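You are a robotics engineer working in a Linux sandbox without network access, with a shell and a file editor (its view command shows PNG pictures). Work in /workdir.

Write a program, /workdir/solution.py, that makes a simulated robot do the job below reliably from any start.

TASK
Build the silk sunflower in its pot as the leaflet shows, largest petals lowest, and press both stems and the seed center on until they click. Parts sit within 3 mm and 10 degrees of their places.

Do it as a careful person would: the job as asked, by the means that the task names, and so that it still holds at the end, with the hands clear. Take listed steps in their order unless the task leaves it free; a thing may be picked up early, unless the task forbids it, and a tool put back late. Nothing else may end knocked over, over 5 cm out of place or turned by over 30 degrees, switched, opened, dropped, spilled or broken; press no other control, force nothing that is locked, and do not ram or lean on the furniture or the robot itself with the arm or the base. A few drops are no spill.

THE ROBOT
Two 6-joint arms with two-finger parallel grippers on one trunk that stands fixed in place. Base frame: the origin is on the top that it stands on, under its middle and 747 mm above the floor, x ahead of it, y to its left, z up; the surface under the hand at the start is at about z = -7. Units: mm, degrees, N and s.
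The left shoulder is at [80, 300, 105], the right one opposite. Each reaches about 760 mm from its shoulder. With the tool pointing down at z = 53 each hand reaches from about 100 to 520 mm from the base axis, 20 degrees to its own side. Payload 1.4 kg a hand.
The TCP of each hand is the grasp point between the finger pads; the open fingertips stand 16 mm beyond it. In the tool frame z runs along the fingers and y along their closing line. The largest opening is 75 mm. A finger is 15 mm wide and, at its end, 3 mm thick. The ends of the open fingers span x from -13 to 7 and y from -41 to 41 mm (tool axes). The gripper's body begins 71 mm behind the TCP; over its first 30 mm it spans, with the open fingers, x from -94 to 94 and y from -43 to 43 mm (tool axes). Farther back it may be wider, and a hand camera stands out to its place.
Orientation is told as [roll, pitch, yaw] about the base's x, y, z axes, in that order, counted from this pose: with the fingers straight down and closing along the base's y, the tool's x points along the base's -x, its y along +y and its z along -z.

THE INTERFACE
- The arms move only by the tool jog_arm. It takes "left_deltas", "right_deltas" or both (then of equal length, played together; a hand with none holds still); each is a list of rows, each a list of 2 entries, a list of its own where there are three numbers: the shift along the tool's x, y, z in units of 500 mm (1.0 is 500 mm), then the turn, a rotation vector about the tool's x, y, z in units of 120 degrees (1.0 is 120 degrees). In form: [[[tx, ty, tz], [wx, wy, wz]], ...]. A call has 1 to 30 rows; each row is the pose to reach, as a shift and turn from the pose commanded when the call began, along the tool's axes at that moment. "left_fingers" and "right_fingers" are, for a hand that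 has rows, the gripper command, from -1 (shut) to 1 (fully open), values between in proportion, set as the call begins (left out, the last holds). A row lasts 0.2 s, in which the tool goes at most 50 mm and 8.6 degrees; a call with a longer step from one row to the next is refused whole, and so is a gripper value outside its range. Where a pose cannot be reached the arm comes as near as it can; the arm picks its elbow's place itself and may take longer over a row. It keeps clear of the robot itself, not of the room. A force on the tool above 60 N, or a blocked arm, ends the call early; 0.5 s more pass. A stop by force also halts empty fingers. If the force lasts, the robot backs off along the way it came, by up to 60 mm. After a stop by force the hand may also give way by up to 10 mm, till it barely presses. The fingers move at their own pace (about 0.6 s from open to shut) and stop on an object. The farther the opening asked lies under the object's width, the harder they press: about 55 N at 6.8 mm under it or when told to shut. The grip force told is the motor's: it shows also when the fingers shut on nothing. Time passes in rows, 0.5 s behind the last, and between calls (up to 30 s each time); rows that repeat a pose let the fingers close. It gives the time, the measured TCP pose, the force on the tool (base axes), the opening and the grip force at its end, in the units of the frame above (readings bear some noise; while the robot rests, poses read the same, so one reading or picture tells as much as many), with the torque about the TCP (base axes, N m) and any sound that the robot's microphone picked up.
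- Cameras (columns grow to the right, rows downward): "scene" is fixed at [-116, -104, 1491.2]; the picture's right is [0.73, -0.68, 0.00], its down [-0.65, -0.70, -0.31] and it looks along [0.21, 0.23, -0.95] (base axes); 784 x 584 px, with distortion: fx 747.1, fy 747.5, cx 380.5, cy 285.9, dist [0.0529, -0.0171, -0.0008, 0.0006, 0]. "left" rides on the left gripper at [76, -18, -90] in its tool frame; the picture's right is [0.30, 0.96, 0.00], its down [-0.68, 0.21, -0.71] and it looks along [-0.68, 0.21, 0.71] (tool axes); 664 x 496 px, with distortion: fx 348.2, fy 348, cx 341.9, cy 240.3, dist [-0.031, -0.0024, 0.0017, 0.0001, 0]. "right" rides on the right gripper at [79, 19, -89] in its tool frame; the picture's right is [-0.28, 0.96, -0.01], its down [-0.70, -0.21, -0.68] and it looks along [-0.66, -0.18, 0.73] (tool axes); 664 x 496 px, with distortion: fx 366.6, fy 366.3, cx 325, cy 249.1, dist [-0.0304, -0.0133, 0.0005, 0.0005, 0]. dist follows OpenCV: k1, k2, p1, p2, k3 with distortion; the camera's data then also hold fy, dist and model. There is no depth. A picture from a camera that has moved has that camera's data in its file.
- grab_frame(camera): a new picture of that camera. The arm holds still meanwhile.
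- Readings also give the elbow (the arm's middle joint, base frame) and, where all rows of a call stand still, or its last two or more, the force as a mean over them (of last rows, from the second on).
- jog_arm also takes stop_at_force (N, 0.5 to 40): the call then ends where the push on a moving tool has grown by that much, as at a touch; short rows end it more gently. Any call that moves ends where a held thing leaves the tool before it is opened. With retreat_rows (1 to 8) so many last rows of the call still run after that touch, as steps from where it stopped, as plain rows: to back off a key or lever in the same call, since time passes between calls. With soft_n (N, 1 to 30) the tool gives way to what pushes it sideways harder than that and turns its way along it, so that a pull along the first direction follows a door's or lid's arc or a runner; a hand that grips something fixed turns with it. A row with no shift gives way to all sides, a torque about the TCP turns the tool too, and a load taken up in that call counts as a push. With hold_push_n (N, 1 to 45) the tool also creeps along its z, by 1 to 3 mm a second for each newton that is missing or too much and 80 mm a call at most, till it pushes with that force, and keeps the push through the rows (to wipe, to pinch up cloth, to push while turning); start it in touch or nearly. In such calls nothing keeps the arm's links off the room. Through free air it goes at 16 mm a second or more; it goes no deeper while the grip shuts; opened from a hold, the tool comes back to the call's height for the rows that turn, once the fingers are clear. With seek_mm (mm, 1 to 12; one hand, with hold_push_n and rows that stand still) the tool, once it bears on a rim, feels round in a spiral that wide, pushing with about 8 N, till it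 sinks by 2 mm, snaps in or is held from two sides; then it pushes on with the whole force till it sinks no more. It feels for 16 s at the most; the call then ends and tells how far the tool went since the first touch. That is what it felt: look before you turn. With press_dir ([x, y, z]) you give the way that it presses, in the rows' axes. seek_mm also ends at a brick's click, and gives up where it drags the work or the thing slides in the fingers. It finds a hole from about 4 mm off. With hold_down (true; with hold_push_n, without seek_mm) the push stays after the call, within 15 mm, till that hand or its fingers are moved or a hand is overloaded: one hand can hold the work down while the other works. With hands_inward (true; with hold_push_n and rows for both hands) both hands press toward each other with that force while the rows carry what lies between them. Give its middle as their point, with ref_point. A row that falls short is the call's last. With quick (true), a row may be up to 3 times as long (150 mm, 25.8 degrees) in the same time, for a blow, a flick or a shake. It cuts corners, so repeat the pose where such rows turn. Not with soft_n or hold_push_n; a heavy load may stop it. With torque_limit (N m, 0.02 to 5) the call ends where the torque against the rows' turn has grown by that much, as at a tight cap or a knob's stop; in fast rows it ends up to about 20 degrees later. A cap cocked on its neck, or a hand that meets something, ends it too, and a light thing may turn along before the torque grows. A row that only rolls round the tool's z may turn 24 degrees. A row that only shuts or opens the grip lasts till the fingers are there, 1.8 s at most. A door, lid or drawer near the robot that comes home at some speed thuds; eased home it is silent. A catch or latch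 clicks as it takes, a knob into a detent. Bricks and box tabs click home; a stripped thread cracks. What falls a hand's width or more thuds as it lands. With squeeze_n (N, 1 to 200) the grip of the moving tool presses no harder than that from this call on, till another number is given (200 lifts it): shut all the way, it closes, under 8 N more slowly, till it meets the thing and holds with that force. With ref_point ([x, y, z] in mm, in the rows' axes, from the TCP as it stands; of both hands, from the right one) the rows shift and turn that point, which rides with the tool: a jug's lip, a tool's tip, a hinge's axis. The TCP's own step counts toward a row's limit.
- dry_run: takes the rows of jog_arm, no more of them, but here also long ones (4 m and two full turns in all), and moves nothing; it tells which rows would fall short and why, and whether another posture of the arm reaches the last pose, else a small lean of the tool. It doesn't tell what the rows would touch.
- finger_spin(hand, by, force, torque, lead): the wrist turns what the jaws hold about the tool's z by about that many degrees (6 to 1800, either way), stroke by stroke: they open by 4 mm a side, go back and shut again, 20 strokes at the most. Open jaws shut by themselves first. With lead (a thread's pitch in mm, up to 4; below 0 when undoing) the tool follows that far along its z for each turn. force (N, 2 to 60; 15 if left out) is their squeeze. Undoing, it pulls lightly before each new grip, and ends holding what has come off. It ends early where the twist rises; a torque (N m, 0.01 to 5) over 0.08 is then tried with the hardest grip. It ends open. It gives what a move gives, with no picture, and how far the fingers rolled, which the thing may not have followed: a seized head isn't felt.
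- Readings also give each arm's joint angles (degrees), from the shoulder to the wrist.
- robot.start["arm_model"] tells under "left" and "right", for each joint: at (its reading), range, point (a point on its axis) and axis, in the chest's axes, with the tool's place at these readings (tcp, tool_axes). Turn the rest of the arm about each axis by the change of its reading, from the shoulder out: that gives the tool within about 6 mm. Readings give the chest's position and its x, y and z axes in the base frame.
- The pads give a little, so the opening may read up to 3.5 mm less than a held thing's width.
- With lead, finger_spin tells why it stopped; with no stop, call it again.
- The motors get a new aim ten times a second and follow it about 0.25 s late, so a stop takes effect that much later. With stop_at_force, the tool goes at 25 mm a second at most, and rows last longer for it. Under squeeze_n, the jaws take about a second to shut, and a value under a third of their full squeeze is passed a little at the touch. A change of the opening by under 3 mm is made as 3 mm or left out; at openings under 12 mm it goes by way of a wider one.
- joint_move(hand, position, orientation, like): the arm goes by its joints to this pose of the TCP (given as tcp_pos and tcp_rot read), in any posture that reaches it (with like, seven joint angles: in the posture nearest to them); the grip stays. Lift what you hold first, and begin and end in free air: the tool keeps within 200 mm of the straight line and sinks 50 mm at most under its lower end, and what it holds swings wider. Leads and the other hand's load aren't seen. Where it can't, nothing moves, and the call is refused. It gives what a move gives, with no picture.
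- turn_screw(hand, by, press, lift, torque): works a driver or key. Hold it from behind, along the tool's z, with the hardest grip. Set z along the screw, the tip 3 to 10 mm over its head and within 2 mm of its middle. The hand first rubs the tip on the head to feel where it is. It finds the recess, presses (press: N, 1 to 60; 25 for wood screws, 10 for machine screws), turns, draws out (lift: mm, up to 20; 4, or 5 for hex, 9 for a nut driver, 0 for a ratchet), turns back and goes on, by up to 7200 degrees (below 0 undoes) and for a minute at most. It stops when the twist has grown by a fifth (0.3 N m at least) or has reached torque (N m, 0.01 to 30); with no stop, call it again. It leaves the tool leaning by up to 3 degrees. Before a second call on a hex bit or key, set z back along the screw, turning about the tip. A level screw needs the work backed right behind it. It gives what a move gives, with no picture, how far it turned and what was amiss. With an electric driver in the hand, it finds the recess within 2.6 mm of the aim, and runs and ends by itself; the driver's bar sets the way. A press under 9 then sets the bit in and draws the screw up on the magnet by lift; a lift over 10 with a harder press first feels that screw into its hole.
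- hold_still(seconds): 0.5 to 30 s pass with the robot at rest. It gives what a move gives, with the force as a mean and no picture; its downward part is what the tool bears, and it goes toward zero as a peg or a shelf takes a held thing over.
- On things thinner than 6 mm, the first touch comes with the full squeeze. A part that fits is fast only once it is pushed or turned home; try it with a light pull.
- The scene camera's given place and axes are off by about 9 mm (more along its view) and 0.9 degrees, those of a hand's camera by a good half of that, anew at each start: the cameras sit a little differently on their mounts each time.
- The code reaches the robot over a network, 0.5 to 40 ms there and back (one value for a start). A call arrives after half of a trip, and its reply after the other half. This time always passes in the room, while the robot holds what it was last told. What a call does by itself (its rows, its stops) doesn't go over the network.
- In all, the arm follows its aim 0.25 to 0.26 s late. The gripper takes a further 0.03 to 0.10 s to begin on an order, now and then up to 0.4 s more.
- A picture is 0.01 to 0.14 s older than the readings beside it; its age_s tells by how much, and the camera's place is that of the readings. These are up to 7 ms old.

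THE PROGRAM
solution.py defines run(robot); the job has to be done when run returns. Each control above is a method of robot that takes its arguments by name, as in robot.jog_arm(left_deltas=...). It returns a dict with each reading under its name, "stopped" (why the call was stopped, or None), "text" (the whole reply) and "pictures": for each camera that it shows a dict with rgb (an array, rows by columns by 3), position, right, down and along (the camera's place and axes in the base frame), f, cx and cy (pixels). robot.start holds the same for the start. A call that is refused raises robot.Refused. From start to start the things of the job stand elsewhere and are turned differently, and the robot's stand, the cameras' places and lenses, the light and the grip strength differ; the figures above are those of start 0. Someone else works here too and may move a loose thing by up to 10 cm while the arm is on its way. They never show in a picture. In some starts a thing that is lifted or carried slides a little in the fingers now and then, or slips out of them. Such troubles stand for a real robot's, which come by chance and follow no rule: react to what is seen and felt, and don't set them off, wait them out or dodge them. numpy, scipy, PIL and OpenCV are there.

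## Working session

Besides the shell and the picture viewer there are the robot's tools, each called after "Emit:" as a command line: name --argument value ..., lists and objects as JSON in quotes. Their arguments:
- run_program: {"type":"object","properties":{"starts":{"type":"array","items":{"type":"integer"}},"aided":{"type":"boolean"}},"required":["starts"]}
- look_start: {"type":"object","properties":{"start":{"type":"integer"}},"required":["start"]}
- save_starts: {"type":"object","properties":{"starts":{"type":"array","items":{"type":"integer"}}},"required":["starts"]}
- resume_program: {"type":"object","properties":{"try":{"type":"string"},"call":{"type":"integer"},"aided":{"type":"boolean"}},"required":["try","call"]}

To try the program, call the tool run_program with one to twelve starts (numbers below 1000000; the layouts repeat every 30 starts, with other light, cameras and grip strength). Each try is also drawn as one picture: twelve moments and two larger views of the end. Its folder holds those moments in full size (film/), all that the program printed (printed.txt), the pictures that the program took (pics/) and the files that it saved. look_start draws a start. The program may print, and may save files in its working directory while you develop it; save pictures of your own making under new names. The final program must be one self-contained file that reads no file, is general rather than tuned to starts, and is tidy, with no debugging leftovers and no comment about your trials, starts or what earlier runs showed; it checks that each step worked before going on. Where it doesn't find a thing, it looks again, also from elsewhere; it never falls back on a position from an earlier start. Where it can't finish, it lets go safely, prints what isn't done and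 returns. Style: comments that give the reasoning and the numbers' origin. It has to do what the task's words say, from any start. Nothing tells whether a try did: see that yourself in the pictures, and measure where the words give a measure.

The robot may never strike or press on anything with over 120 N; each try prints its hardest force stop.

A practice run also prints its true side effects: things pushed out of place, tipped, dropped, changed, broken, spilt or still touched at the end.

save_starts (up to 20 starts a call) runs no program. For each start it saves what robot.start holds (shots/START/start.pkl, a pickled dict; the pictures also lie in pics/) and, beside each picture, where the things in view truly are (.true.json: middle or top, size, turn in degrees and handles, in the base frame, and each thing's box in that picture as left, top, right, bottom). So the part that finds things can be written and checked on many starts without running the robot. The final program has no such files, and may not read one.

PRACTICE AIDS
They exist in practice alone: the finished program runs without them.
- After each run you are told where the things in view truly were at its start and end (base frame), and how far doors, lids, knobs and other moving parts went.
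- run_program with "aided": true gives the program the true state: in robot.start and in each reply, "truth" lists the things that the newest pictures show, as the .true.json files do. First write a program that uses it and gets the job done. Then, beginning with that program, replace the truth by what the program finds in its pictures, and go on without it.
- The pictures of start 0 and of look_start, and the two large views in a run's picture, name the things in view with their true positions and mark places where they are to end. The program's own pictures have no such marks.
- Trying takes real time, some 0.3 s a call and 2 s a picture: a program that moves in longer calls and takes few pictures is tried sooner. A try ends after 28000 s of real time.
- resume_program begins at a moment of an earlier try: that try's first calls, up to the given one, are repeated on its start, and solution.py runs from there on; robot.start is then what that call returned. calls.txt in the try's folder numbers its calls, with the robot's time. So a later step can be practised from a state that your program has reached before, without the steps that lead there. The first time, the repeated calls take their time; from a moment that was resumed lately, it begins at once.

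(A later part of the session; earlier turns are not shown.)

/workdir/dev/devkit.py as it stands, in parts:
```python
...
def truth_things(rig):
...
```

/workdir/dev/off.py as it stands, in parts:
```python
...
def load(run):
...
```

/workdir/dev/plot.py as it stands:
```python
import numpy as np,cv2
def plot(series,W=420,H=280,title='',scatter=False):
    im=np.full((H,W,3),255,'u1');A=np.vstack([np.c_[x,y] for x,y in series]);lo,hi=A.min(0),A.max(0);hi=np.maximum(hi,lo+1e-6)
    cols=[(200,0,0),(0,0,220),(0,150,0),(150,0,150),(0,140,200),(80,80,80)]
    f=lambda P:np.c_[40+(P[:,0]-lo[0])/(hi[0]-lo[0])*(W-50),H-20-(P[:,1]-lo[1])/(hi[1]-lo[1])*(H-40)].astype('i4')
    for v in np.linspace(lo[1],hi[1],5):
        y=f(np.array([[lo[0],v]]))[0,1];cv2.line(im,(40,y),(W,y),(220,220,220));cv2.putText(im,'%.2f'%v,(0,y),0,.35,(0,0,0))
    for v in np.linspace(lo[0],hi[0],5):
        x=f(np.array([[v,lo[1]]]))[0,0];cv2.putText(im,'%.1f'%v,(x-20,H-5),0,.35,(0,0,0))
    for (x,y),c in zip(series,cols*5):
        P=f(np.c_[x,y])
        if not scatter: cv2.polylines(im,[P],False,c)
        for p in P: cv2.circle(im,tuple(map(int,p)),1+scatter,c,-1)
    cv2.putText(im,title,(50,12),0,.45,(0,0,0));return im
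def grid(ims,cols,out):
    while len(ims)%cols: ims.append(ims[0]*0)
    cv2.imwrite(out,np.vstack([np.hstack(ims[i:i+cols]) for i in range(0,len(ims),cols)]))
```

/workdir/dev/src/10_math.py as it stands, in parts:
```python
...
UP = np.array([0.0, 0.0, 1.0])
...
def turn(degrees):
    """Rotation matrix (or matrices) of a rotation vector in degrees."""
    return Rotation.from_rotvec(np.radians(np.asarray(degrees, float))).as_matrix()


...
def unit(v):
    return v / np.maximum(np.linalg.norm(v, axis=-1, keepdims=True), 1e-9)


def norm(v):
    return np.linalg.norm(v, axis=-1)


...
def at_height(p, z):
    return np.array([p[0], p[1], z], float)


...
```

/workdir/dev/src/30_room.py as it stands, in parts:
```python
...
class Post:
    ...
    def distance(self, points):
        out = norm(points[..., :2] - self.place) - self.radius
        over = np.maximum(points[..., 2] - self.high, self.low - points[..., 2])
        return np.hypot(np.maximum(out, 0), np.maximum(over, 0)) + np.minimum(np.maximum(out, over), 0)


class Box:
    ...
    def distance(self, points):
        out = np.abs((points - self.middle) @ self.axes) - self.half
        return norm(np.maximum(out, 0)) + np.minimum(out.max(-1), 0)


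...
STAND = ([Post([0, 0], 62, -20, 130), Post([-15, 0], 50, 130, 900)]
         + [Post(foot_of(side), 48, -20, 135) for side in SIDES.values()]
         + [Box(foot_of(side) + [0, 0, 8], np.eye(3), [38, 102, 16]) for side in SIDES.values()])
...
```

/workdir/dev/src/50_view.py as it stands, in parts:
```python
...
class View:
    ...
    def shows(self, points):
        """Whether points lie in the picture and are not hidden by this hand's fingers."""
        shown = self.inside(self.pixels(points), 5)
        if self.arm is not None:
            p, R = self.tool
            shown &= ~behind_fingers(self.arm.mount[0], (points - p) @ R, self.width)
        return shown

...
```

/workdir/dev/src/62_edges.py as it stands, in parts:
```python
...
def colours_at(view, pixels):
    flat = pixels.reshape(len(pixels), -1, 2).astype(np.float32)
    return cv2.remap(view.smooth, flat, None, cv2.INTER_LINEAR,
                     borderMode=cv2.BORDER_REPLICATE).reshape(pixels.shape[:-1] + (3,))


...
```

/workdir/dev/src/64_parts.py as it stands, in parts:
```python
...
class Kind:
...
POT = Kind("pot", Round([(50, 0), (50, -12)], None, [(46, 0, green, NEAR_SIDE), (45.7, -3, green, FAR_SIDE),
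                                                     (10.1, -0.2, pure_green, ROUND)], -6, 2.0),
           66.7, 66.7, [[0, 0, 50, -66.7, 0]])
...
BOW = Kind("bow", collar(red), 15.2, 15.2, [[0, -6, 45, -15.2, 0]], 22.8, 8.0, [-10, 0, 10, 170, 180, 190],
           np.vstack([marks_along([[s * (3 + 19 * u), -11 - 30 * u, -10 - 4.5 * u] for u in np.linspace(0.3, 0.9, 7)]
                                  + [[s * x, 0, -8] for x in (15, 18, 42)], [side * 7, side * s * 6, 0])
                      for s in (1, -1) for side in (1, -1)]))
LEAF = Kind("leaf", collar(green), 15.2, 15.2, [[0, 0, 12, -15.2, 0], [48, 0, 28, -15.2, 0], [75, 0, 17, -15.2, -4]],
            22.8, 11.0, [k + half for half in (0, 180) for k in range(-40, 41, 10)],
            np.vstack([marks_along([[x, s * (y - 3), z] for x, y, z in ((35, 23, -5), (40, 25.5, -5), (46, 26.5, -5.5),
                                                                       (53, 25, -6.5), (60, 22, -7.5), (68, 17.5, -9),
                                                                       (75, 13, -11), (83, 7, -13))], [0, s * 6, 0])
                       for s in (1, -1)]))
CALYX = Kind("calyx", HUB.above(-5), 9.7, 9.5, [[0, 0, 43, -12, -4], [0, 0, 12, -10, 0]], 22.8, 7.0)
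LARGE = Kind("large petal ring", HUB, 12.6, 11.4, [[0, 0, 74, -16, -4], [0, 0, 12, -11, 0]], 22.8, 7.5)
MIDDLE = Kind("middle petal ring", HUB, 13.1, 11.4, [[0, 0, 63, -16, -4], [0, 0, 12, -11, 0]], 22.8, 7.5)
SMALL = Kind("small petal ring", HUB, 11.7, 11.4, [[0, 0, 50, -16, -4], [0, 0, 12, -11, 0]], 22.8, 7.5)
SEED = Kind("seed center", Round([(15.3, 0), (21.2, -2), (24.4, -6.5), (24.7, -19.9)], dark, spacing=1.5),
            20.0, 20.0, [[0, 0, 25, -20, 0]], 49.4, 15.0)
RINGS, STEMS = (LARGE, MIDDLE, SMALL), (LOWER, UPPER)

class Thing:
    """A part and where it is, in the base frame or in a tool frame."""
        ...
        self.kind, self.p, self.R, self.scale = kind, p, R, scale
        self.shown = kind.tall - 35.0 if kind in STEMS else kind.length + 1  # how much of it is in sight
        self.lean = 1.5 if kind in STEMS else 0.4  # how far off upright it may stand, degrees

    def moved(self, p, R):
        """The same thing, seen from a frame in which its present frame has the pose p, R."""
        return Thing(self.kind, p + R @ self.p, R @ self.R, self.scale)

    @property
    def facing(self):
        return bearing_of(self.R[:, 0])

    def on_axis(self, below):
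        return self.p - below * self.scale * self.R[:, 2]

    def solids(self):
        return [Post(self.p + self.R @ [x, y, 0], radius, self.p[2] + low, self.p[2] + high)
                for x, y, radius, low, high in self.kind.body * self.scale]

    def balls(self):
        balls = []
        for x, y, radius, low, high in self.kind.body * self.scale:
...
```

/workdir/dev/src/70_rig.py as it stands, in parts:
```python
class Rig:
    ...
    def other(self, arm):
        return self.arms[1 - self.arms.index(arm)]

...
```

View /workdir/viz/a.jpg

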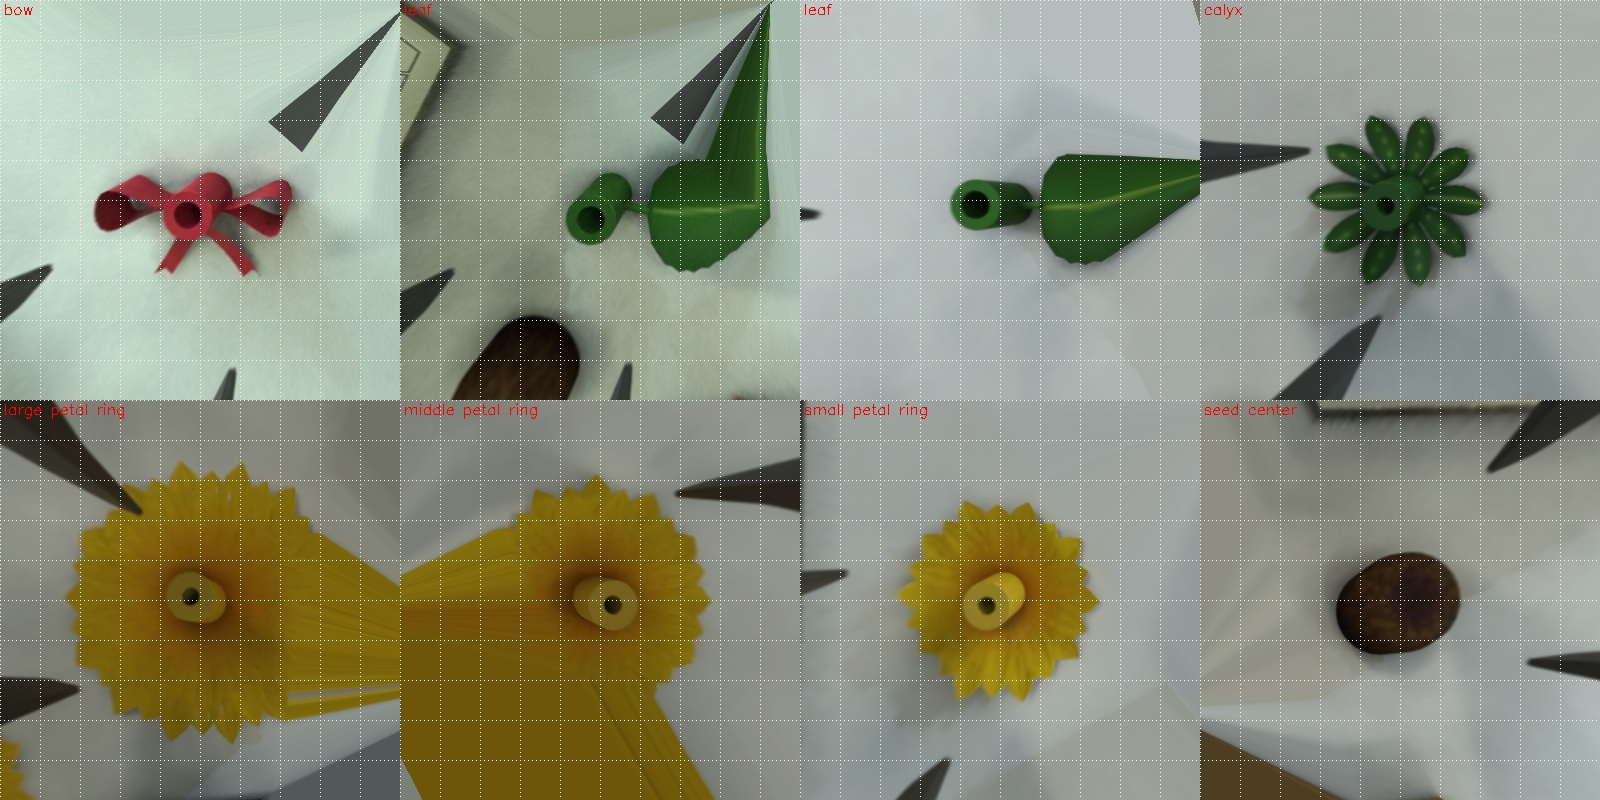

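```bash
cd /workdir && cat > dev/src/66_spot.py <<'E'


# ---------------------------------------------------------------------------------------------
# Spotting: a picture is laid flat on the table, and each part's outline is tried on its colour.
# ---------------------------------------------------------------------------------------------
CELL, FINE = 10.0, 2.5  # mm; what is hidden is worked out on the coarse map, shapes on the fine one
MAP = np.stack(np.meshgrid(np.arange(-150, 801, CELL), np.arange(-1000, 1001, CELL), [0.0], indexing="ij"), -1)[:, :, 0]


def disc(radius, x=0.0):
    return x, 0, x, 0, radius


# Hue and saturation (with the table as grey), the heights between which the colour is seen, and
# the outlines of the things of that colour as strokes: from x, y to x, y, and half the width.
COLOURS = [((56, 88), (0.28, 0.85), (63.5,), {POT: [disc(45.5)]}),
           ((12, 46), (0.22, 0.72), (3.0, 32.0), {BLOCK: [(-48, y, 48, y, 14.5) for y in (-14, 0, 14)]}),
           ((2, 46), (0.3, 0.85), (2.0, 14.0), {SEED: [disc(24.5)]}),
           ((28, 58), (0.72, 1.0), (4.0,), {LARGE: [disc(67)], MIDDLE: [disc(56.5)], SMALL: [disc(45.5)]}),
           ((-28, 11), (0.36, 1.0), (7.0,), {BOW: [disc(14), (-36, 0, 36, 0, 11), (0, 0, 20, -34, 6), (0, 0, -20, -34, 6)]}),
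           ((88, 155), (0.26, 1.0), (7.0,), {CALYX: [disc(38)], LEAF: [disc(13), (0, 0, 85, 0, 6), disc(26, 47),
                                                                       disc(19, 62), disc(12, 74)]})]


def grey_of(views):
    """The colour that a camera gives the grey table: the brighter half of what lies between the arms."""
    cells = MAP[25:55:2, 70:131:2].reshape(-1, 3)
    colours = np.vstack([colours_at(view, view.pixels(cells))[view.shows(cells)] for view in views])
    return np.median(colours[colours.min(1) >= np.median(colours.min(1))], 0)


def in_sight(eye, points, solids):
    """Whether no solid stands between the eye and the points; flat things do not count."""
    free = np.ones(len(points), bool)
    for way in np.arange(0.0, 480, 16):
        passing = points + way * unit(eye - points)
        asked = np.flatnonzero(free & (passing[:, 2] > 26) & (way < norm(eye - points)))
        if len(asked):
            free[asked] = np.min([solid.distance(passing[asked]) for solid in solids], 0) > 7
    return free


def finer(coarse):
    return cv2.resize(coarse.astype(np.float32), None, fx=CELL / FINE, fy=CELL / FINE)


def colour_map(view, mask, heights, solids):
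    """Fine maps of where the colour is, and of where it could have been seen."""
    on, seen = 1.0, 1.0
    for z in heights:
        points = MAP + z * UP
        pixels, shown = view.pixels(points), view.shows(points) & (unit(view.place - points)[..., 2] > 0.2)
        coloured = cv2.remap(mask, finer(pixels), None, cv2.INTER_LINEAR) > 0.5
        near = shown & ndimage.maximum_filter(coloured[2::4, 2::4], 13)
        shown[near] = in_sight(view.place, points[near], solids)
        on, seen = on * coloured, seen * (finer(shown) > 0.99)
    # Closing fills the gaps between the sepals, in the bow's loops and behind the stems.
    on = cv2.morphologyEx(np.float32(on * seen), cv2.MORPH_CLOSE, cv2.getStructuringElement(cv2.MORPH_ELLIPSE, (5, 5)))
    return np.float32(on * seen), np.float32(seen)


def stencils(strokes, facing, scale):
    """An outline's inside and a band round it, on the fine map, with the origin in the middle."""
    strokes = np.array(strokes, float) * scale
    steps = np.arange(-44, 45) * FINE
    points = np.stack(np.meshgrid(steps, steps, indexing="ij"), -1) @ turn([0, 0, facing])[:2, :2]
    start, run = strokes[:, :2], strokes[:, 2:4] - strokes[:, :2]
    off = points[:, :, None] - start
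    along = np.clip((off * run).sum(-1) / ((run ** 2).sum(1) + 1e-9), 0, 1)
    out = (norm(off - along[..., None] * run) - strokes[:, 4]).min(-1)
    return np.float32(out <= 0), np.float32((out > 0) & (out < 14))


class Sighting:
    """A thing in one picture: how well outline and colour overlap, and how much of it was in sight."""

    def __init__(self, thing, overlap, whole):
        self.thing, self.overlap, self.whole = thing, overlap, whole


def spot(view, grey, table, scale, solids):
    balanced = view.smooth / np.float32(grey)
    hue, saturation, _ = cv2.split(cv2.cvtColor(balanced, cv2.COLOR_RGB2HSV))
    sightings = []
    for (first, last), (pale, full), heights, outlines in COLOURS:
        mask = np.float32(((hue - first) % 360 < last - first) & (saturation > pale) & (saturation <= full))
        on, seen = colour_map(view, mask, table + scale * np.array(heights), solids)
        found = []
        for patch in ndimage.find_objects(ndimage.label(cv2.blur(on, (15, 15)) > 0.25)[0]):
            window = tuple(slice(max(s.start - 24, 0), s.stop + 24) for s in patch)
            corner = MAP[0, 0] + [FINE * (s.start - 1.5) for s in window] @ np.eye(3)[:2]
            for kind, strokes in outlines.items():
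                facings = np.arange(0.0, 360, 6) if len(strokes) > 1 else np.zeros(1)
                overlaps, wholes = [], []
                for facing in facings:
                    inside, band = stencils(strokes, facing, scale)
                    hit, spill, shown = (cv2.filter2D(a[window], -1, b, borderType=cv2.BORDER_CONSTANT) / inside.sum()
                                         for a, b in ((on, inside), (on, band), (seen, inside)))
                    overlaps.append(hit / (0.3 + 0.7 * shown + spill))
                    wholes.append(shown)
                overlap, turned = np.max(overlaps, 0), np.argmax(overlaps, 0)
                for i, j in np.argwhere((overlap > 0.4) & (overlap == ndimage.maximum_filter(overlap, 15))):
                    top = corner + [FINE * i, FINE * j, table + scale * kind.tall]
                    thing = Thing(kind, top, turn([0, 0, facings[turned[i, j]]]), scale)
                    found.append(Sighting(thing, overlap[i, j], wholes[turned[i, j]][i, j]))
        # Outlines of one colour compete for a place.
        kept = []
        for sighting in sorted(found, key=lambda s: -s.overlap):
            if all(norm(sighting.thing.middle - other.thing.middle) > 55 for other in kept):
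                kept.append(sighting)
        sightings += kept
    return sorted(sightings, key=lambda s: -s.overlap)
E
python3 - <<'E'
import re
def sub(f,a,b,n=1):
    s=open(f).read();assert a in s,(f,a);open(f,'w').write(s.replace(a,b,n))
f='/workdir/dev/src/64_parts.py'
sub(f,'''RINGS, STEMS =''','''BLOCK = Kind("stem block", None, 34.0, 34.0, [[0, 0, 66, -34, 0]])
BLOCK_HALF, STEM_HOLES = np.array([62.0, 28.5, 17.0]), np.array([[33.4, 0, 0], [-33.4, 0, 0]])
RINGS, STEMS =''')
sub(f,'''    def on_axis(self''','''    @property
    def middle(self):
        """The middle of its outline, on the base frame's floor."""
        return at_height(self.p + self.R[:, :2] @ self.kind.body[:, :2].mean(0), 0.0)

    def on_axis(self''')
E
cat > dev/t.py <<'E'
exec(open('/workdir/dev/off.py').read())
for s in (2,3,6,8,19,26,28):
    rig,V,d=load(f'runs/019_start{s}');truth_things(rig);sc=rig.flower[0].scale
    T=rig.loose+rig.flower+[Thing(BLOCK,rig.fixed['block'].middle,rig.fixed['block'].axes,sc)]
    G={a:grey_of([v for v in V if v.arm is a]) for a in rig.arms+[None]}
    sol=STAND+[rig.fixed['leaflet'],rig.fixed['back']]
    t=time.time();res={};false=[]
    for v in V:
        for x in spot(v,G[v.arm],rig.table,sc,sol):
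            e=min([norm((t_.p-x.thing.p)[:2]) for t_ in T if t_.kind is x.thing.kind]+[999])
            el=unit(v.place-x.thing.p)[2]
            if e<(50 if v.arm else 70):
                if x.whole>.95 and (el>.6 or not v.arm): res.setdefault((x.thing.kind.name[:5],'H' if v.arm else 'S'),[]).append(x.overlap)
            elif x.overlap>.55: false.append('%s %d %.2f %.2f el%.2f %s'%(x.thing.kind.name[:5],v.index,x.overlap,x.whole,el,x.thing.p[:2].round()))
    print(s,'t/view %.2f'%((time.time()-t)/len(V)),' '.join('%s%s %d %.2f-%.2f'%(k[0],k[1],len(r),min(r),max(r)) for k,r in sorted(res.items())));print('   false',false)
E
python3 dev/t.py
```

```text
2 t/view 1.52 bowH 1 0.70-0.70 calyxS 2 0.85-0.85 largeH 1 0.94-0.94 largeS 2 0.84-0.85 leafH 11 0.79-0.85 leafS 7 0.81-0.82 middlS 4 0.93-0.93 potH 3 0.89-0.92 potS 2 0.45-0.92 smallS 3 0.93-0.93 stem H 3 0.75-0.76 stem S 1 0.67-0.67
   false ['small 0 0.71 1.00 el0.79 [354. 289.]', 'seed  0 0.59 1.00 el0.75 [351.  61.]', 'seed  0 0.58 1.00 el0.72 [426.  44.]', 'middl 2 0.78 0.75 el0.63 [354. 244.]', 'seed  2 0.56 1.00 el0.44 [349.  61.]', 'seed  3 0.60 0.99 el0.54 [349.  59.]', 'seed  3 0.58 1.00 el0.46 [431.  26.]', 'seed  4 0.61 0.81 el0.57 [446.  16.]', 'seed  5 0.64 0.94 el0.74 [411.  36.]', 'seed  6 0.58 1.00 el0.82 [351.  61.]', 'seed  6 0.58 1.00 el0.74 [394.  11.]', 'seed  9 0.59 0.70 el0.67 [444.   9.]', 'small 10 0.62 0.51 el0.46 [369. 236.]', 'seed  10 0.58 1.00 el0.52 [426.  61.]', 'seed  10 0.58 1.00 el0.62 [346.  49.]', 'middl 11 0.73 0.62 el0.59 [329. 256.]', 'seed  11 0.60 1.00 el0.74 [344.  49.]', 'seed  14 0.57 0.77 el0.59 [421.  16.]', 'middl 15 0.73 0.59 el0.62 [346. 241.]', 'leaf 15 0.60 0.88 el0.41 [494. -24.]', 'seed  15 0.59 1.00 el0.55 [349.  56.]', 'seed  16 0.64 0.95 el0.51 [384.  49.]', 'leaf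 16 0.56 0.65 el0.41 [396. -66.]', 'seed  17 0.65 1.00 el0.61 [349.  59.]', 'seed  18 0.63 1.00 el0.74 [346.  46.]', 'leaf 20 0.72 0.82 el0.25 [621. 371.]', 'seed  20 0.56 1.00 el0.42 [424.  19.]', 'seed  20 0.56 1.00 el0.38 [411.  99.]', 'seed  20 0.55 0.96 el0.42 [356.  46.]', 'leaf 22 0.69 1.00 el0.35 [574. 364.]', 'small 22 0.67 0.58 el0.45 [319. 254.]', 'small 22 0.63 0.52 el0.52 [ 44. 139.]', 'seed  22 0.58 1.00 el0.60 [344.  51.]', 'seed  22 0.58 1.00 el0.59 [429.  19.]', 'seed  22 0.56 1.00 el0.55 [409.  76.]', 'seed  23 0.67 0.97 el0.72 [404.  64.]', 'seed  25 0.55 0.94 el0.86 [409.  51.]', 'seed  28 0.58 0.98 el0.84 [401.  29.]', 'small 29 0.62 0.49 el0.55 [371. 249.]', 'seed  29 0.58 0.98 el0.67 [349.  46.]', 'seed  29 0.57 1.00 el0.61 [441.  14.]', 'small 30 0.77 0.86 el0.36 [371. 244.]', 'leaf 30 0.68 1.00 el0.27 [554. 356.]', 'seed  30 0.57 1.00 el0.40 [429.  71.]', 'seed  30 0.56 1.00 el0.46 [349.  44.]', 'seed  31 0.61 1.00 el0.45 [434.  69.]', 'middl 32 0.74 1.00 el0.30 [354. 279.]', 'leaf 32 0.69 1.00 el0.22 [546. 401.]', 'seed  32 0.57 1.00 el0.39 [354.  41.]', 'seed  32 0.56 1.00 el0.31 [464.  71.]', 'seed  33 0.57 0.78 el0.50 [424.  69.]', 'middl 34 0.79 0.97 el0.32 [354. 251.]', 'small 34 0.68 0.61 el0.39 [ 44. 136.]', 'leaf 34 0.66 1.00 el0.25 [559. 361.]', 'seed  34 0.57 1.00 el0.43 [346.  46.]', 'seed  34 0.56 1.00 el0.37 [421.  91.]']
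3 t/view 1.39 bowH 4 0.70-0.72 bowS 4 0.49-0.51 calyxH 6 0.75-0.85 calyxS 4 0.81-0.82 largeS 4 0.94-0.95 leafH 8 0.78-0.87 leafS 6 0.82-0.89 middlS 3 0.91-0.91 potH 2 0.90-0.90 potS 4 0.88-0.89 seed H 2 0.88-0.95 seed S 4 0.80-0.88 smallS 3 0.56-0.63 stem H 6 0.71-0.77 stem S 4 0.79-0.79
   false ['middl 2 0.80 0.80 el0.57 [289. 156.]', 'seed  2 0.72 0.91 el0.32 [ 389. -116.]', 'small 3 0.64 0.55 el0.69 [306. 169.]', 'seed  3 0.55 1.00 el0.38 [ 461. -119.]', 'seed  4 0.56 0.93 el0.38 [434. -69.]', 'seed  5 0.76 0.79 el0.42 [ 396. -119.]', 'seed  6 0.71 0.83 el0.48 [ 396. -119.]', 'stem  7 0.68 0.54 el0.58 [474. -81.]', 'seed  7 0.56 1.00 el0.60 [ 449. -104.]', 'seed  8 0.62 0.94 el0.53 [469. -71.]', 'leaf 9 0.63 0.51 el0.97 [229. -24.]', 'seed  9 0.58 1.00 el0.73 [384. -94.]', 'seed  9 0.58 1.00 el0.64 [456. -69.]', 'seed  10 0.61 1.00 el0.70 [381. -79.]', 'seed  11 0.57 0.85 el0.72 [ 389. -104.]', 'seed  11 0.56 1.00 el0.66 [446. -76.]', 'seed  12 0.60 0.99 el0.64 [ 434. -109.]', 'seed  12 0.59 1.00 el0.71 [389. -74.]', 'seed  13 0.58 1.00 el0.60 [471. -76.]', 'seed  13 0.58 1.00 el0.63 [386. -76.]', 'seed  14 0.60 0.78 el0.60 [ 389. -111.]', 'seed  14 0.57 1.00 el0.59 [476. -74.]', 'leaf 16 0.68 0.78 el0.27 [ 174. -479.]', 'seed  16 0.58 0.78 el0.31 [529. -89.]', 'seed  16 0.55 1.00 el0.39 [376. -69.]', 'seed  17 0.73 0.82 el0.38 [ 391. -109.]', 'leaf 17 0.69 0.59 el0.27 [ 171. -471.]', 'small 17 0.66 0.58 el0.63 [286. 139.]', 'small 19 0.81 1.00 el0.24 [449. 449.]', 'small 19 0.73 0.78 el0.36 [304. 144.]', 'leaf 19 0.60 0.78 el0.47 [249. -11.]', 'seed  19 0.55 1.00 el0.41 [456. -44.]', 'small 20 0.80 1.00 el0.27 [446. 444.]', 'middl 20 0.72 0.53 el0.41 [289. 144.]', 'seed  20 0.58 0.98 el0.49 [449. -54.]', 'seed  20 0.55 1.00 el0.57 [384. -91.]', 'seed  21 0.55 0.97 el0.55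 [434. -89.]', 'small 22 0.85 1.00 el0.30 [426. 409.]', 'small 22 0.66 0.59 el0.33 [126. 409.]', 'seed  22 0.57 1.00 el0.56 [381. -94.]', 'seed  22 0.56 1.00 el0.50 [444. -94.]', 'seed  23 0.64 0.97 el0.52 [381. -64.]', 'seed  23 0.56 0.98 el0.43 [509. -81.]', 'seed  24 0.58 1.00 el0.58 [379. -89.]', 'small 25 0.72 0.54 el0.26 [456. 446.]', 'small 25 0.57 0.40 el0.47 [306. 151.]', 'seed  25 0.56 1.00 el0.53 [384. -86.]', 'seed  26 0.56 1.00 el0.44 [449. -71.]', 'seed  27 0.57 1.00 el0.54 [386. -89.]', 'seed  28 0.60 1.00 el0.73 [446. -76.]', 'seed  28 0.57 1.00 el0.80 [384. -76.]', 'small 29 0.68 0.69 el0.61 [306. 161.]', 'seed  29 0.58 1.00 el0.73 [384. -89.]', 'small 30 0.80 1.00 el0.33 [449. 441.]', 'seed  30 0.55 1.00 el0.81 [386. -91.]', 'small 31 0.81 0.72 el0.44 [461. 449.]', 'seed  32 0.58 1.00 el0.69 [384. -99.]', 'seed  34 0.66 0.78 el0.57 [474. -71.]']
6 t/view 0.94 bowS 4 0.43-0.50 calyxS 4 0.79-0.83 leafH 2 0.77-0.77 leafS 4 0.83-0.83 middlS 4 0.88-0.90 potH 1 0.88-0.88 potS 3 0.75-0.88 seed S 3 0.74-0.83 smallS 4 0.92-0.92 stem H 1 0.63-0.63 stem S 4 0.68-0.78
   false ['seed  0 0.57 1.00 el0.93 [221.  69.]', 'seed  1 0.57 1.00 el0.92 [224.  66.]', 'seed  2 0.67 1.00 el0.46 [244.  64.]', 'seed  6 0.69 0.98 el0.69 [216.  16.]', 'seed  8 0.62 1.00 el0.58 [231.  11.]', 'seed  9 0.63 0.93 el0.75 [166.  41.]', 'seed  9 0.63 1.00 el0.69 [229.  29.]', 'middl 11 0.83 0.80 el0.57 [204. 324.]', 'seed  11 0.58 1.00 el0.89 [219.  41.]', 'seed  13 0.58 1.00 el0.80 [246.  66.]', 'seed  13 0.57 1.00 el0.72 [196.  19.]', 'seed  18 0.60 1.00 el0.92 [226.  66.]', 'seed  19 0.74 0.77 el0.35 [236.  39.]', 'middl 22 0.71 0.67 el0.37 [201. 324.]', 'seed  22 0.63 0.98 el0.35 [204. 341.]', 'seed  22 0.60 0.94 el0.38 [221. 286.]', 'leaf 23 0.67 1.00 el0.28 [401. 454.]', 'seed  23 0.64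 0.98 el0.55 [261.  51.]', 'leaf 24 0.66 0.92 el0.22 [499. 471.]', 'seed  24 0.64 0.95 el0.42 [256.  46.]', 'middl 29 0.71 1.00 el0.50 [194. 334.]', 'seed  29 0.59 1.00 el0.51 [231. 299.]', 'seed  29 0.56 0.80 el0.51 [141. 314.]', 'seed  29 0.56 1.00 el0.83 [206.  31.]', 'small 32 0.77 0.64 el0.25 [109. 586.]', 'leaf 32 0.66 1.00 el0.30 [429. 436.]', 'seed  32 0.66 1.00 el0.24 [ 94. 569.]', 'seed  32 0.61 0.77 el0.33 [186. 339.]', 'seed  32 0.58 1.00 el0.57 [169.  21.]', 'seed  32 0.58 1.00 el0.51 [191.  84.]', 'seed  32 0.58 1.00 el0.57 [254.  49.]', 'leaf 34 0.71 0.74 el0.23 [404. 521.]', 'seed  34 0.57 1.00 el0.56 [169.  24.]', 'seed  35 0.57 1.00 el0.92 [224.  66.]']
8 t/view 0.96 bowS 2 0.54-0.54 calyxH 1 0.81-0.81 calyxS 4 0.83-0.83 leafS 4 0.80-0.90 middlS 1 0.89-0.89 potS 4 0.89-0.89 seed S 4 0.40-0.79 smallS 3 0.63-0.86 stem H 2 0.66-0.75
   false ['middl 2 0.81 0.80 el0.51 [199. 114.]', 'leaf 2 0.67 1.00 el0.30 [551. -36.]', 'seed  2 0.56 1.00 el0.32 [364. -66.]', 'seed  3 0.57 1.00 el0.40 [ 354. -139.]', 'seed  3 0.56 0.96 el0.44 [331. -86.]', 'seed  5 0.56 1.00 el0.43 [ 346. -139.]', 'seed  5 0.56 0.97 el0.48 [304. -96.]', 'seed  5 0.55 1.00 el0.48 [366. -69.]', 'seed  7 0.58 1.00 el0.52 [ 356. -121.]', 'seed  7 0.57 1.00 el0.58 [ 289. -101.]', 'seed  7 0.57 1.00 el0.54 [374. -69.]', 'seed  8 0.57 1.00 el0.53 [ 291. -104.]', 'seed  8 0.56 1.00 el0.52 [371. -71.]', 'seed  8 0.56 1.00 el0.48 [ 346. -134.]', 'small 11 0.70 0.64 el0.83 [211.  96.]', 'seed  11 0.57 1.00 el0.78 [344. -89.]', 'middl 14 0.74 0.67 el0.81 [204. 101.]', 'seed  14 0.63 0.53 el0.60 [ 381. -106.]', 'leaf 17 0.67 1.00 el0.36 [444.  -9.]', 'leaf 17 0.66 0.92 el0.33 [ 279. -271.]', 'seed  17 0.57 1.00 el0.35 [ 364. -124.]', 'seed  17 0.56 1.00 el0.41 [284. -96.]', 'small 18 0.79 0.86 el0.93 [219.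  74.]', 'seed  19 0.61 0.99 el0.39 [349. -54.]', 'seed  19 0.56 1.00 el0.45 [ 296. -126.]', 'seed  20 0.64 0.69 el0.49 [389. -89.]', 'seed  21 0.71 0.92 el0.49 [381. -91.]', 'seed  23 0.60 1.00 el0.72 [ 286. -104.]', 'leaf 23 0.57 1.00 el0.61 [359. -71.]', 'seed  23 0.55 1.00 el0.61 [ 369. -101.]', 'seed  24 0.60 0.99 el0.55 [289. -89.]', 'leaf 25 0.62 0.53 el0.50 [559. -16.]', 'leaf 26 0.65 0.44 el0.71 [501. -89.]', 'seed  27 0.58 0.94 el0.82 [ 336. -104.]', 'small 28 0.82 0.85 el0.45 [184. 416.]', 'seed  28 0.60 1.00 el0.71 [351. -86.]', 'seed  28 0.57 1.00 el0.80 [ 289. -106.]', 'seed  31 0.64 1.00 el0.53 [ 296. -129.]', 'small 31 0.58 0.41 el0.53 [201.  84.]', 'seed  31 0.55 1.00 el0.44 [371. -74.]']
19 t/view 1.36 bowS 4 0.73-0.74 calyxH 3 0.81-0.84 largeH 1 0.94-0.94 leafH 6 0.73-0.87 leafS 4 0.60-0.75 potH 2 0.87-0.89 seed H 2 0.93-0.93 seed S 4 0.87-0.87 smallH 1 0.93-0.93 stem H 3 0.73-0.79
   false ['stem  0 0.71 1.00 el0.54 [ 319. -186.]', 'small 0 0.62 1.00 el0.47 [281.  96.]', 'small 0 0.60 0.76 el0.45 [489.  74.]', 'seed  0 0.60 1.00 el0.52 [ 484. -229.]', 'seed  0 0.59 1.00 el0.53 [ 351. -169.]', 'seed  0 0.59 1.00 el0.56 [ 291. -209.]', 'small 1 0.87 1.00 el0.39 [506. 359.]', 'middl 1 0.83 1.00 el0.47 [301.  81.]', 'leaf 1 0.77 1.00 el0.53 [ 304. -126.]', 'pot 1 0.76 1.00 el0.50 [209. -86.]', 'seed  1 0.68 1.00 el0.55 [ 281. -196.]', 'seed  1 0.63 1.00 el0.52 [ 496. -234.]', 'small 1 0.61 0.94 el0.45 [476.  86.]', 'leaf 2 0.68 1.00 el0.36 [651. 189.]', 'leaf 2 0.67 1.00 el0.29 [ 331. -221.]', 'small 2 0.56 0.33 el0.50 [524. 476.]', 'seed  2 0.56 1.00 el0.35 [361. -79.]', 'leaf 3 0.70 1.00 el0.45 [559. 204.]', 'seed  3 0.60 0.80 el0.44 [374. -96.]', 'seed  4 0.60 0.90 el0.52 [366. -91.]', 'seed  4 0.58 0.62 el0.48 [ 344. -149.]', 'seed  6 0.60 1.00 el0.47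 [364. -84.]', 'leaf 7 0.68 1.00 el0.44 [ 344. -221.]', 'seed  7 0.56 1.00 el0.53 [359. -86.]', 'seed  7 0.55 1.00 el0.50 [ 301. -149.]', 'stem  8 0.71 0.98 el0.43 [774. 221.]', 'stem  8 0.69 1.00 el0.43 [776. 164.]', 'stem  8 0.63 0.77 el0.42 [789.  56.]', 'small 9 0.57 0.32 el0.40 [534. 476.]', 'small 10 0.68 0.65 el0.73 [286. 164.]', 'seed  10 0.59 0.95 el0.78 [ 344. -101.]', 'small 11 0.83 1.00 el0.29 [524. 474.]', 'middl 11 0.80 0.78 el0.57 [321. 154.]', 'seed  11 0.60 0.92 el0.71 [ 364. -119.]', 'seed  13 0.65 0.73 el0.64 [ 339. -144.]', 'seed  13 0.59 1.00 el0.72 [359. -84.]', 'middl 14 0.77 0.66 el0.94 [319. 156.]', 'seed  14 0.68 0.88 el0.57 [ 336. -149.]', 'seed  14 0.60 1.00 el0.63 [361. -86.]', 'stem  15 0.63 0.62 el0.42 [799.  84.]', 'seed  15 0.58 1.00 el0.67 [361. -84.]', 'seed  15 0.56 1.00 el0.61 [ 346. -144.]', 'small 16 0.81 0.83 el0.58 [539. 479.]', 'seed  17 0.58 1.00 el0.55 [359. -84.]', 'seed  17 0.57 1.00 el0.56 [ 306. -136.]', 'small 18 0.87 1.00 el0.39 [506. 359.]', 'middl 18 0.83 1.00 el0.47 [301.  81.]', 'leaf 18 0.77 1.00 el0.53 [ 304. -126.]', 'pot 18 0.76 1.00 el0.50 [209. -86.]', 'seed  18 0.68 1.00 el0.55 [ 281. -196.]', 'seed  18 0.62 1.00 el0.52 [ 496. -234.]', 'small 18 0.61 0.94 el0.45 [476.  86.]', 'seed  19 0.62 0.98 el0.40 [ 349. -109.]', 'seed  20 0.62 1.00 el0.59 [ 306. -146.]', 'seed  20 0.56 1.00 el0.53 [ 356. -104.]', 'small 22 0.82 1.00 el0.30 [521. 464.]', 'leaf 23 0.61 0.63 el0.60 [321.   4.]', 'seed  23 0.60 1.00 el0.70 [ 354. -106.]', 'seed  23 0.57 1.00 el0.78 [ 309. -149.]', 'small 26 0.62 0.50 el0.62 [336. 184.]', 'stem  28 0.80 1.00 el0.43 [731. 129.]', 'seed  28 0.58 1.00 el0.70 [ 294. -139.]', 'seed  28 0.57 1.00 el0.74 [359. -84.]', 'seed  29 0.55 0.69 el0.58 [376. -91.]', 'seed  30 0.59 1.00 el0.68 [ 301. -134.]',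 'small 32 0.82 1.00 el0.25 [526. 474.]', 'middl 32 0.79 1.00 el0.42 [314. 169.]', 'leaf 33 0.70 0.56 el0.32 [569. 149.]', 'small 34 0.83 1.00 el0.21 [516. 466.]', 'small 34 0.80 1.00 el0.35 [314. 176.]', 'seed  34 0.78 0.82 el0.29 [ 544. -221.]', 'seed  34 0.58 0.54 el0.30 [ 526. -164.]', 'seed  35 0.62 1.00 el0.53 [ 349. -171.]', 'stem  35 0.61 1.00 el0.54 [ 319. -189.]', 'small 35 0.60 1.00 el0.39 [514. 359.]', 'seed  35 0.59 1.00 el0.52 [ 496. -229.]', 'seed  35 0.59 1.00 el0.56 [ 291. -209.]']
26 t/view 1.19 bowS 3 0.43-0.46 calyxH 6 0.82-0.85 calyxS 4 0.85-0.86 largeH 2 0.94-0.95 largeS 4 0.94-0.94 leafH 3 0.83-0.85 leafS 5 0.78-0.91 middlS 3 0.89-0.90 potS 3 0.88-0.91 seed H 2 0.92-0.95 seed S 4 0.94-0.95 stem H 3 0.73-0.78 stem S 4 0.66-0.80
   false ['leaf 5 0.71 0.85 el0.36 [ 204. -496.]', 'small 6 0.71 0.69 el0.91 [344. 126.]', 'middl 10 0.80 0.74 el0.53 [354. 136.]', 'middl 11 0.74 0.60 el0.68 [331. 149.]', 'seed  11 0.70 0.64 el0.78 [ 324. -131.]', 'small 12 0.84 0.95 el0.44 [536. 314.]', 'leaf 13 0.76 0.82 el0.43 [ 214. -491.]', 'leaf 15 0.66 1.00 el0.28 [ 206. -496.]', 'small 17 0.67 0.59 el0.63 [351. 124.]', 'seed  17 0.55 1.00 el0.58 [ 226. -141.]', 'seed  19 0.67 0.92 el0.55 [ 324. -146.]', 'small 20 0.57 0.40 el0.36 [369. 134.]', 'seed  20 0.56 0.94 el0.58 [ 274. -154.]', 'small 22 0.82 1.00 el0.26 [521. 309.]', 'seed  22 0.58 0.97 el0.69 [ 231. -156.]', 'seed  22 0.56 1.00 el0.62 [ 324. -144.]', 'seed  23 0.59 0.89 el0.72 [ 294. -149.]', 'small 25 0.79 1.00 el0.28 [521. 309.]', 'seed  25 0.59 1.00 el0.72 [ 226. -131.]', 'middl 26 0.80 0.74 el0.58 [351. 139.]', 'small 30 0.59 0.38 el0.47 [514. 326.]', 'seed  30 0.56 0.92 el0.77 [ 244. -134.]', 'seed  30 0.55 1.00 el0.69 [ 324. -131.]', 'leaf 31 0.75 0.73 el0.36 [ 209. -496.]', 'seed  31 0.57 0.94 el0.69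 [ 249. -139.]', 'seed  31 0.57 1.00 el0.69 [ 311. -131.]', 'middl 33 0.76 0.65 el0.63 [361. 149.]', 'seed  34 0.59 1.00 el0.56 [ 236. -159.]']
28 t/view 1.37 bowH 6 0.61-0.71 bowS 4 0.65-0.66 calyxS 3 0.84-0.86 leafH 2 0.80-0.92 leafS 5 0.77-0.81 middlH 1 0.93-0.93 potH 2 0.84-0.92 potS 2 0.69-0.77 seed H 1 0.92-0.92 seed S 4 0.44-0.91 stem H 3 0.66-0.76 stem S 2 0.68-0.68
   false ['leaf 0 0.63 1.00 el0.39 [471. 289.]', 'seed  0 0.57 1.00 el0.46 [396.  81.]', 'seed  0 0.56 1.00 el0.49 [341.  19.]', 'leaf 2 0.68 0.92 el0.23 [ 291. -354.]', 'seed  2 0.63 1.00 el0.34 [429. -41.]', 'seed  3 0.64 1.00 el0.44 [396. -61.]', 'seed  4 0.68 0.86 el0.45 [411. -11.]', 'small 5 0.63 0.46 el0.71 [359. 254.]', 'seed  6 0.72 0.99 el0.55 [389. -54.]', 'seed  6 0.67 0.96 el0.59 [321. -51.]', 'seed  7 0.61 1.00 el0.62 [321. -16.]', 'seed  7 0.55 1.00 el0.56 [386. -21.]', 'leaf 10 0.71 0.66 el0.54 [441. 201.]', 'seed  10 0.58 1.00 el0.81 [319. -31.]', 'seed  10 0.55 1.00 el0.70 [394. -39.]', 'small 11 0.83 0.98 el0.32 [614. 254.]', 'seed  11 0.60 1.00 el0.69 [321. -31.]', 'seed  11 0.56 1.00 el0.60 [386. -34.]', 'seed  14 0.67 0.97 el0.72 [416. -16.]', 'seed  15 0.59 1.00 el0.71 [414. -16.]', 'seed  15 0.55 1.00 el0.73 [349. -14.]', 'middl 16 0.72 0.59 el0.51 [329. 256.]', 'seed  16 0.57 1.00 el0.45 [316.  -9.]', 'seed  16 0.56 1.00 el0.38 [406. -36.]', 'seed  17 0.64 1.00 el0.43 [326. -44.]', 'seed  17 0.56 1.00 el0.38 [409. -59.]', 'calyx 19 0.73 1.00 el0.29 [476. 216.]', 'small 19 0.63 0.71 el0.21 [429. 551.]', 'seed  19 0.57 1.00 el0.38 [391.  16.]', 'seed  19 0.56 1.00 el0.44 [321. -36.]', 'calyx 20 0.77 1.00 el0.36 [484. 216.]', 'small 20 0.64 1.00 el0.25 [434. 546.]', 'seed  20 0.58 1.00 el0.59 [324. -34.]', 'seed  20 0.57 1.00 el0.51 [386.   6.]', 'seed  23 0.63 0.64 el0.52 [414.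 -36.]', 'leaf 23 0.62 0.38 el0.40 [484. 161.]', 'small 24 0.85 0.86 el0.42 [621. 259.]', 'middl 24 0.79 1.00 el0.52 [341. 269.]', 'small 24 0.75 1.00 el0.35 [441. 561.]', 'seed  24 0.59 0.88 el0.77 [316.  -6.]', 'middl 25 0.86 0.99 el0.51 [329. 266.]', 'seed  25 0.62 1.00 el0.63 [394. -34.]', 'seed  25 0.60 1.00 el0.71 [319. -29.]', 'small 26 0.88 0.98 el0.34 [619. 256.]', 'seed  26 0.60 1.00 el0.67 [321. -29.]', 'small 29 0.73 0.57 el0.45 [631. 246.]', 'seed  30 0.61 0.96 el0.70 [351. -34.]', 'seed  30 0.57 1.00 el0.66 [419. -36.]', 'small 31 0.86 0.74 el0.33 [614. 251.]', 'small 31 0.75 0.85 el0.27 [431. 549.]', 'seed  31 0.60 0.92 el0.66 [329. -31.]', 'calyx 33 0.69 1.00 el0.32 [476. 211.]', 'small 33 0.67 0.45 el0.28 [611. 239.]', 'seed  33 0.56 1.00 el0.51 [321. -34.]', 'small 34 0.89 0.99 el0.27 [614. 251.]', 'seed  34 0.58 1.00 el0.53 [326.  -4.]', 'seed  34 0.56 1.00 el0.47 [391. -31.]', 'small 35 0.83 1.00 el0.30 [441. 719.]', 'seed  35 0.57 1.00 el0.46 [396.  81.]', 'seed  35 0.56 1.00 el0.49 [341.  19.]']
```

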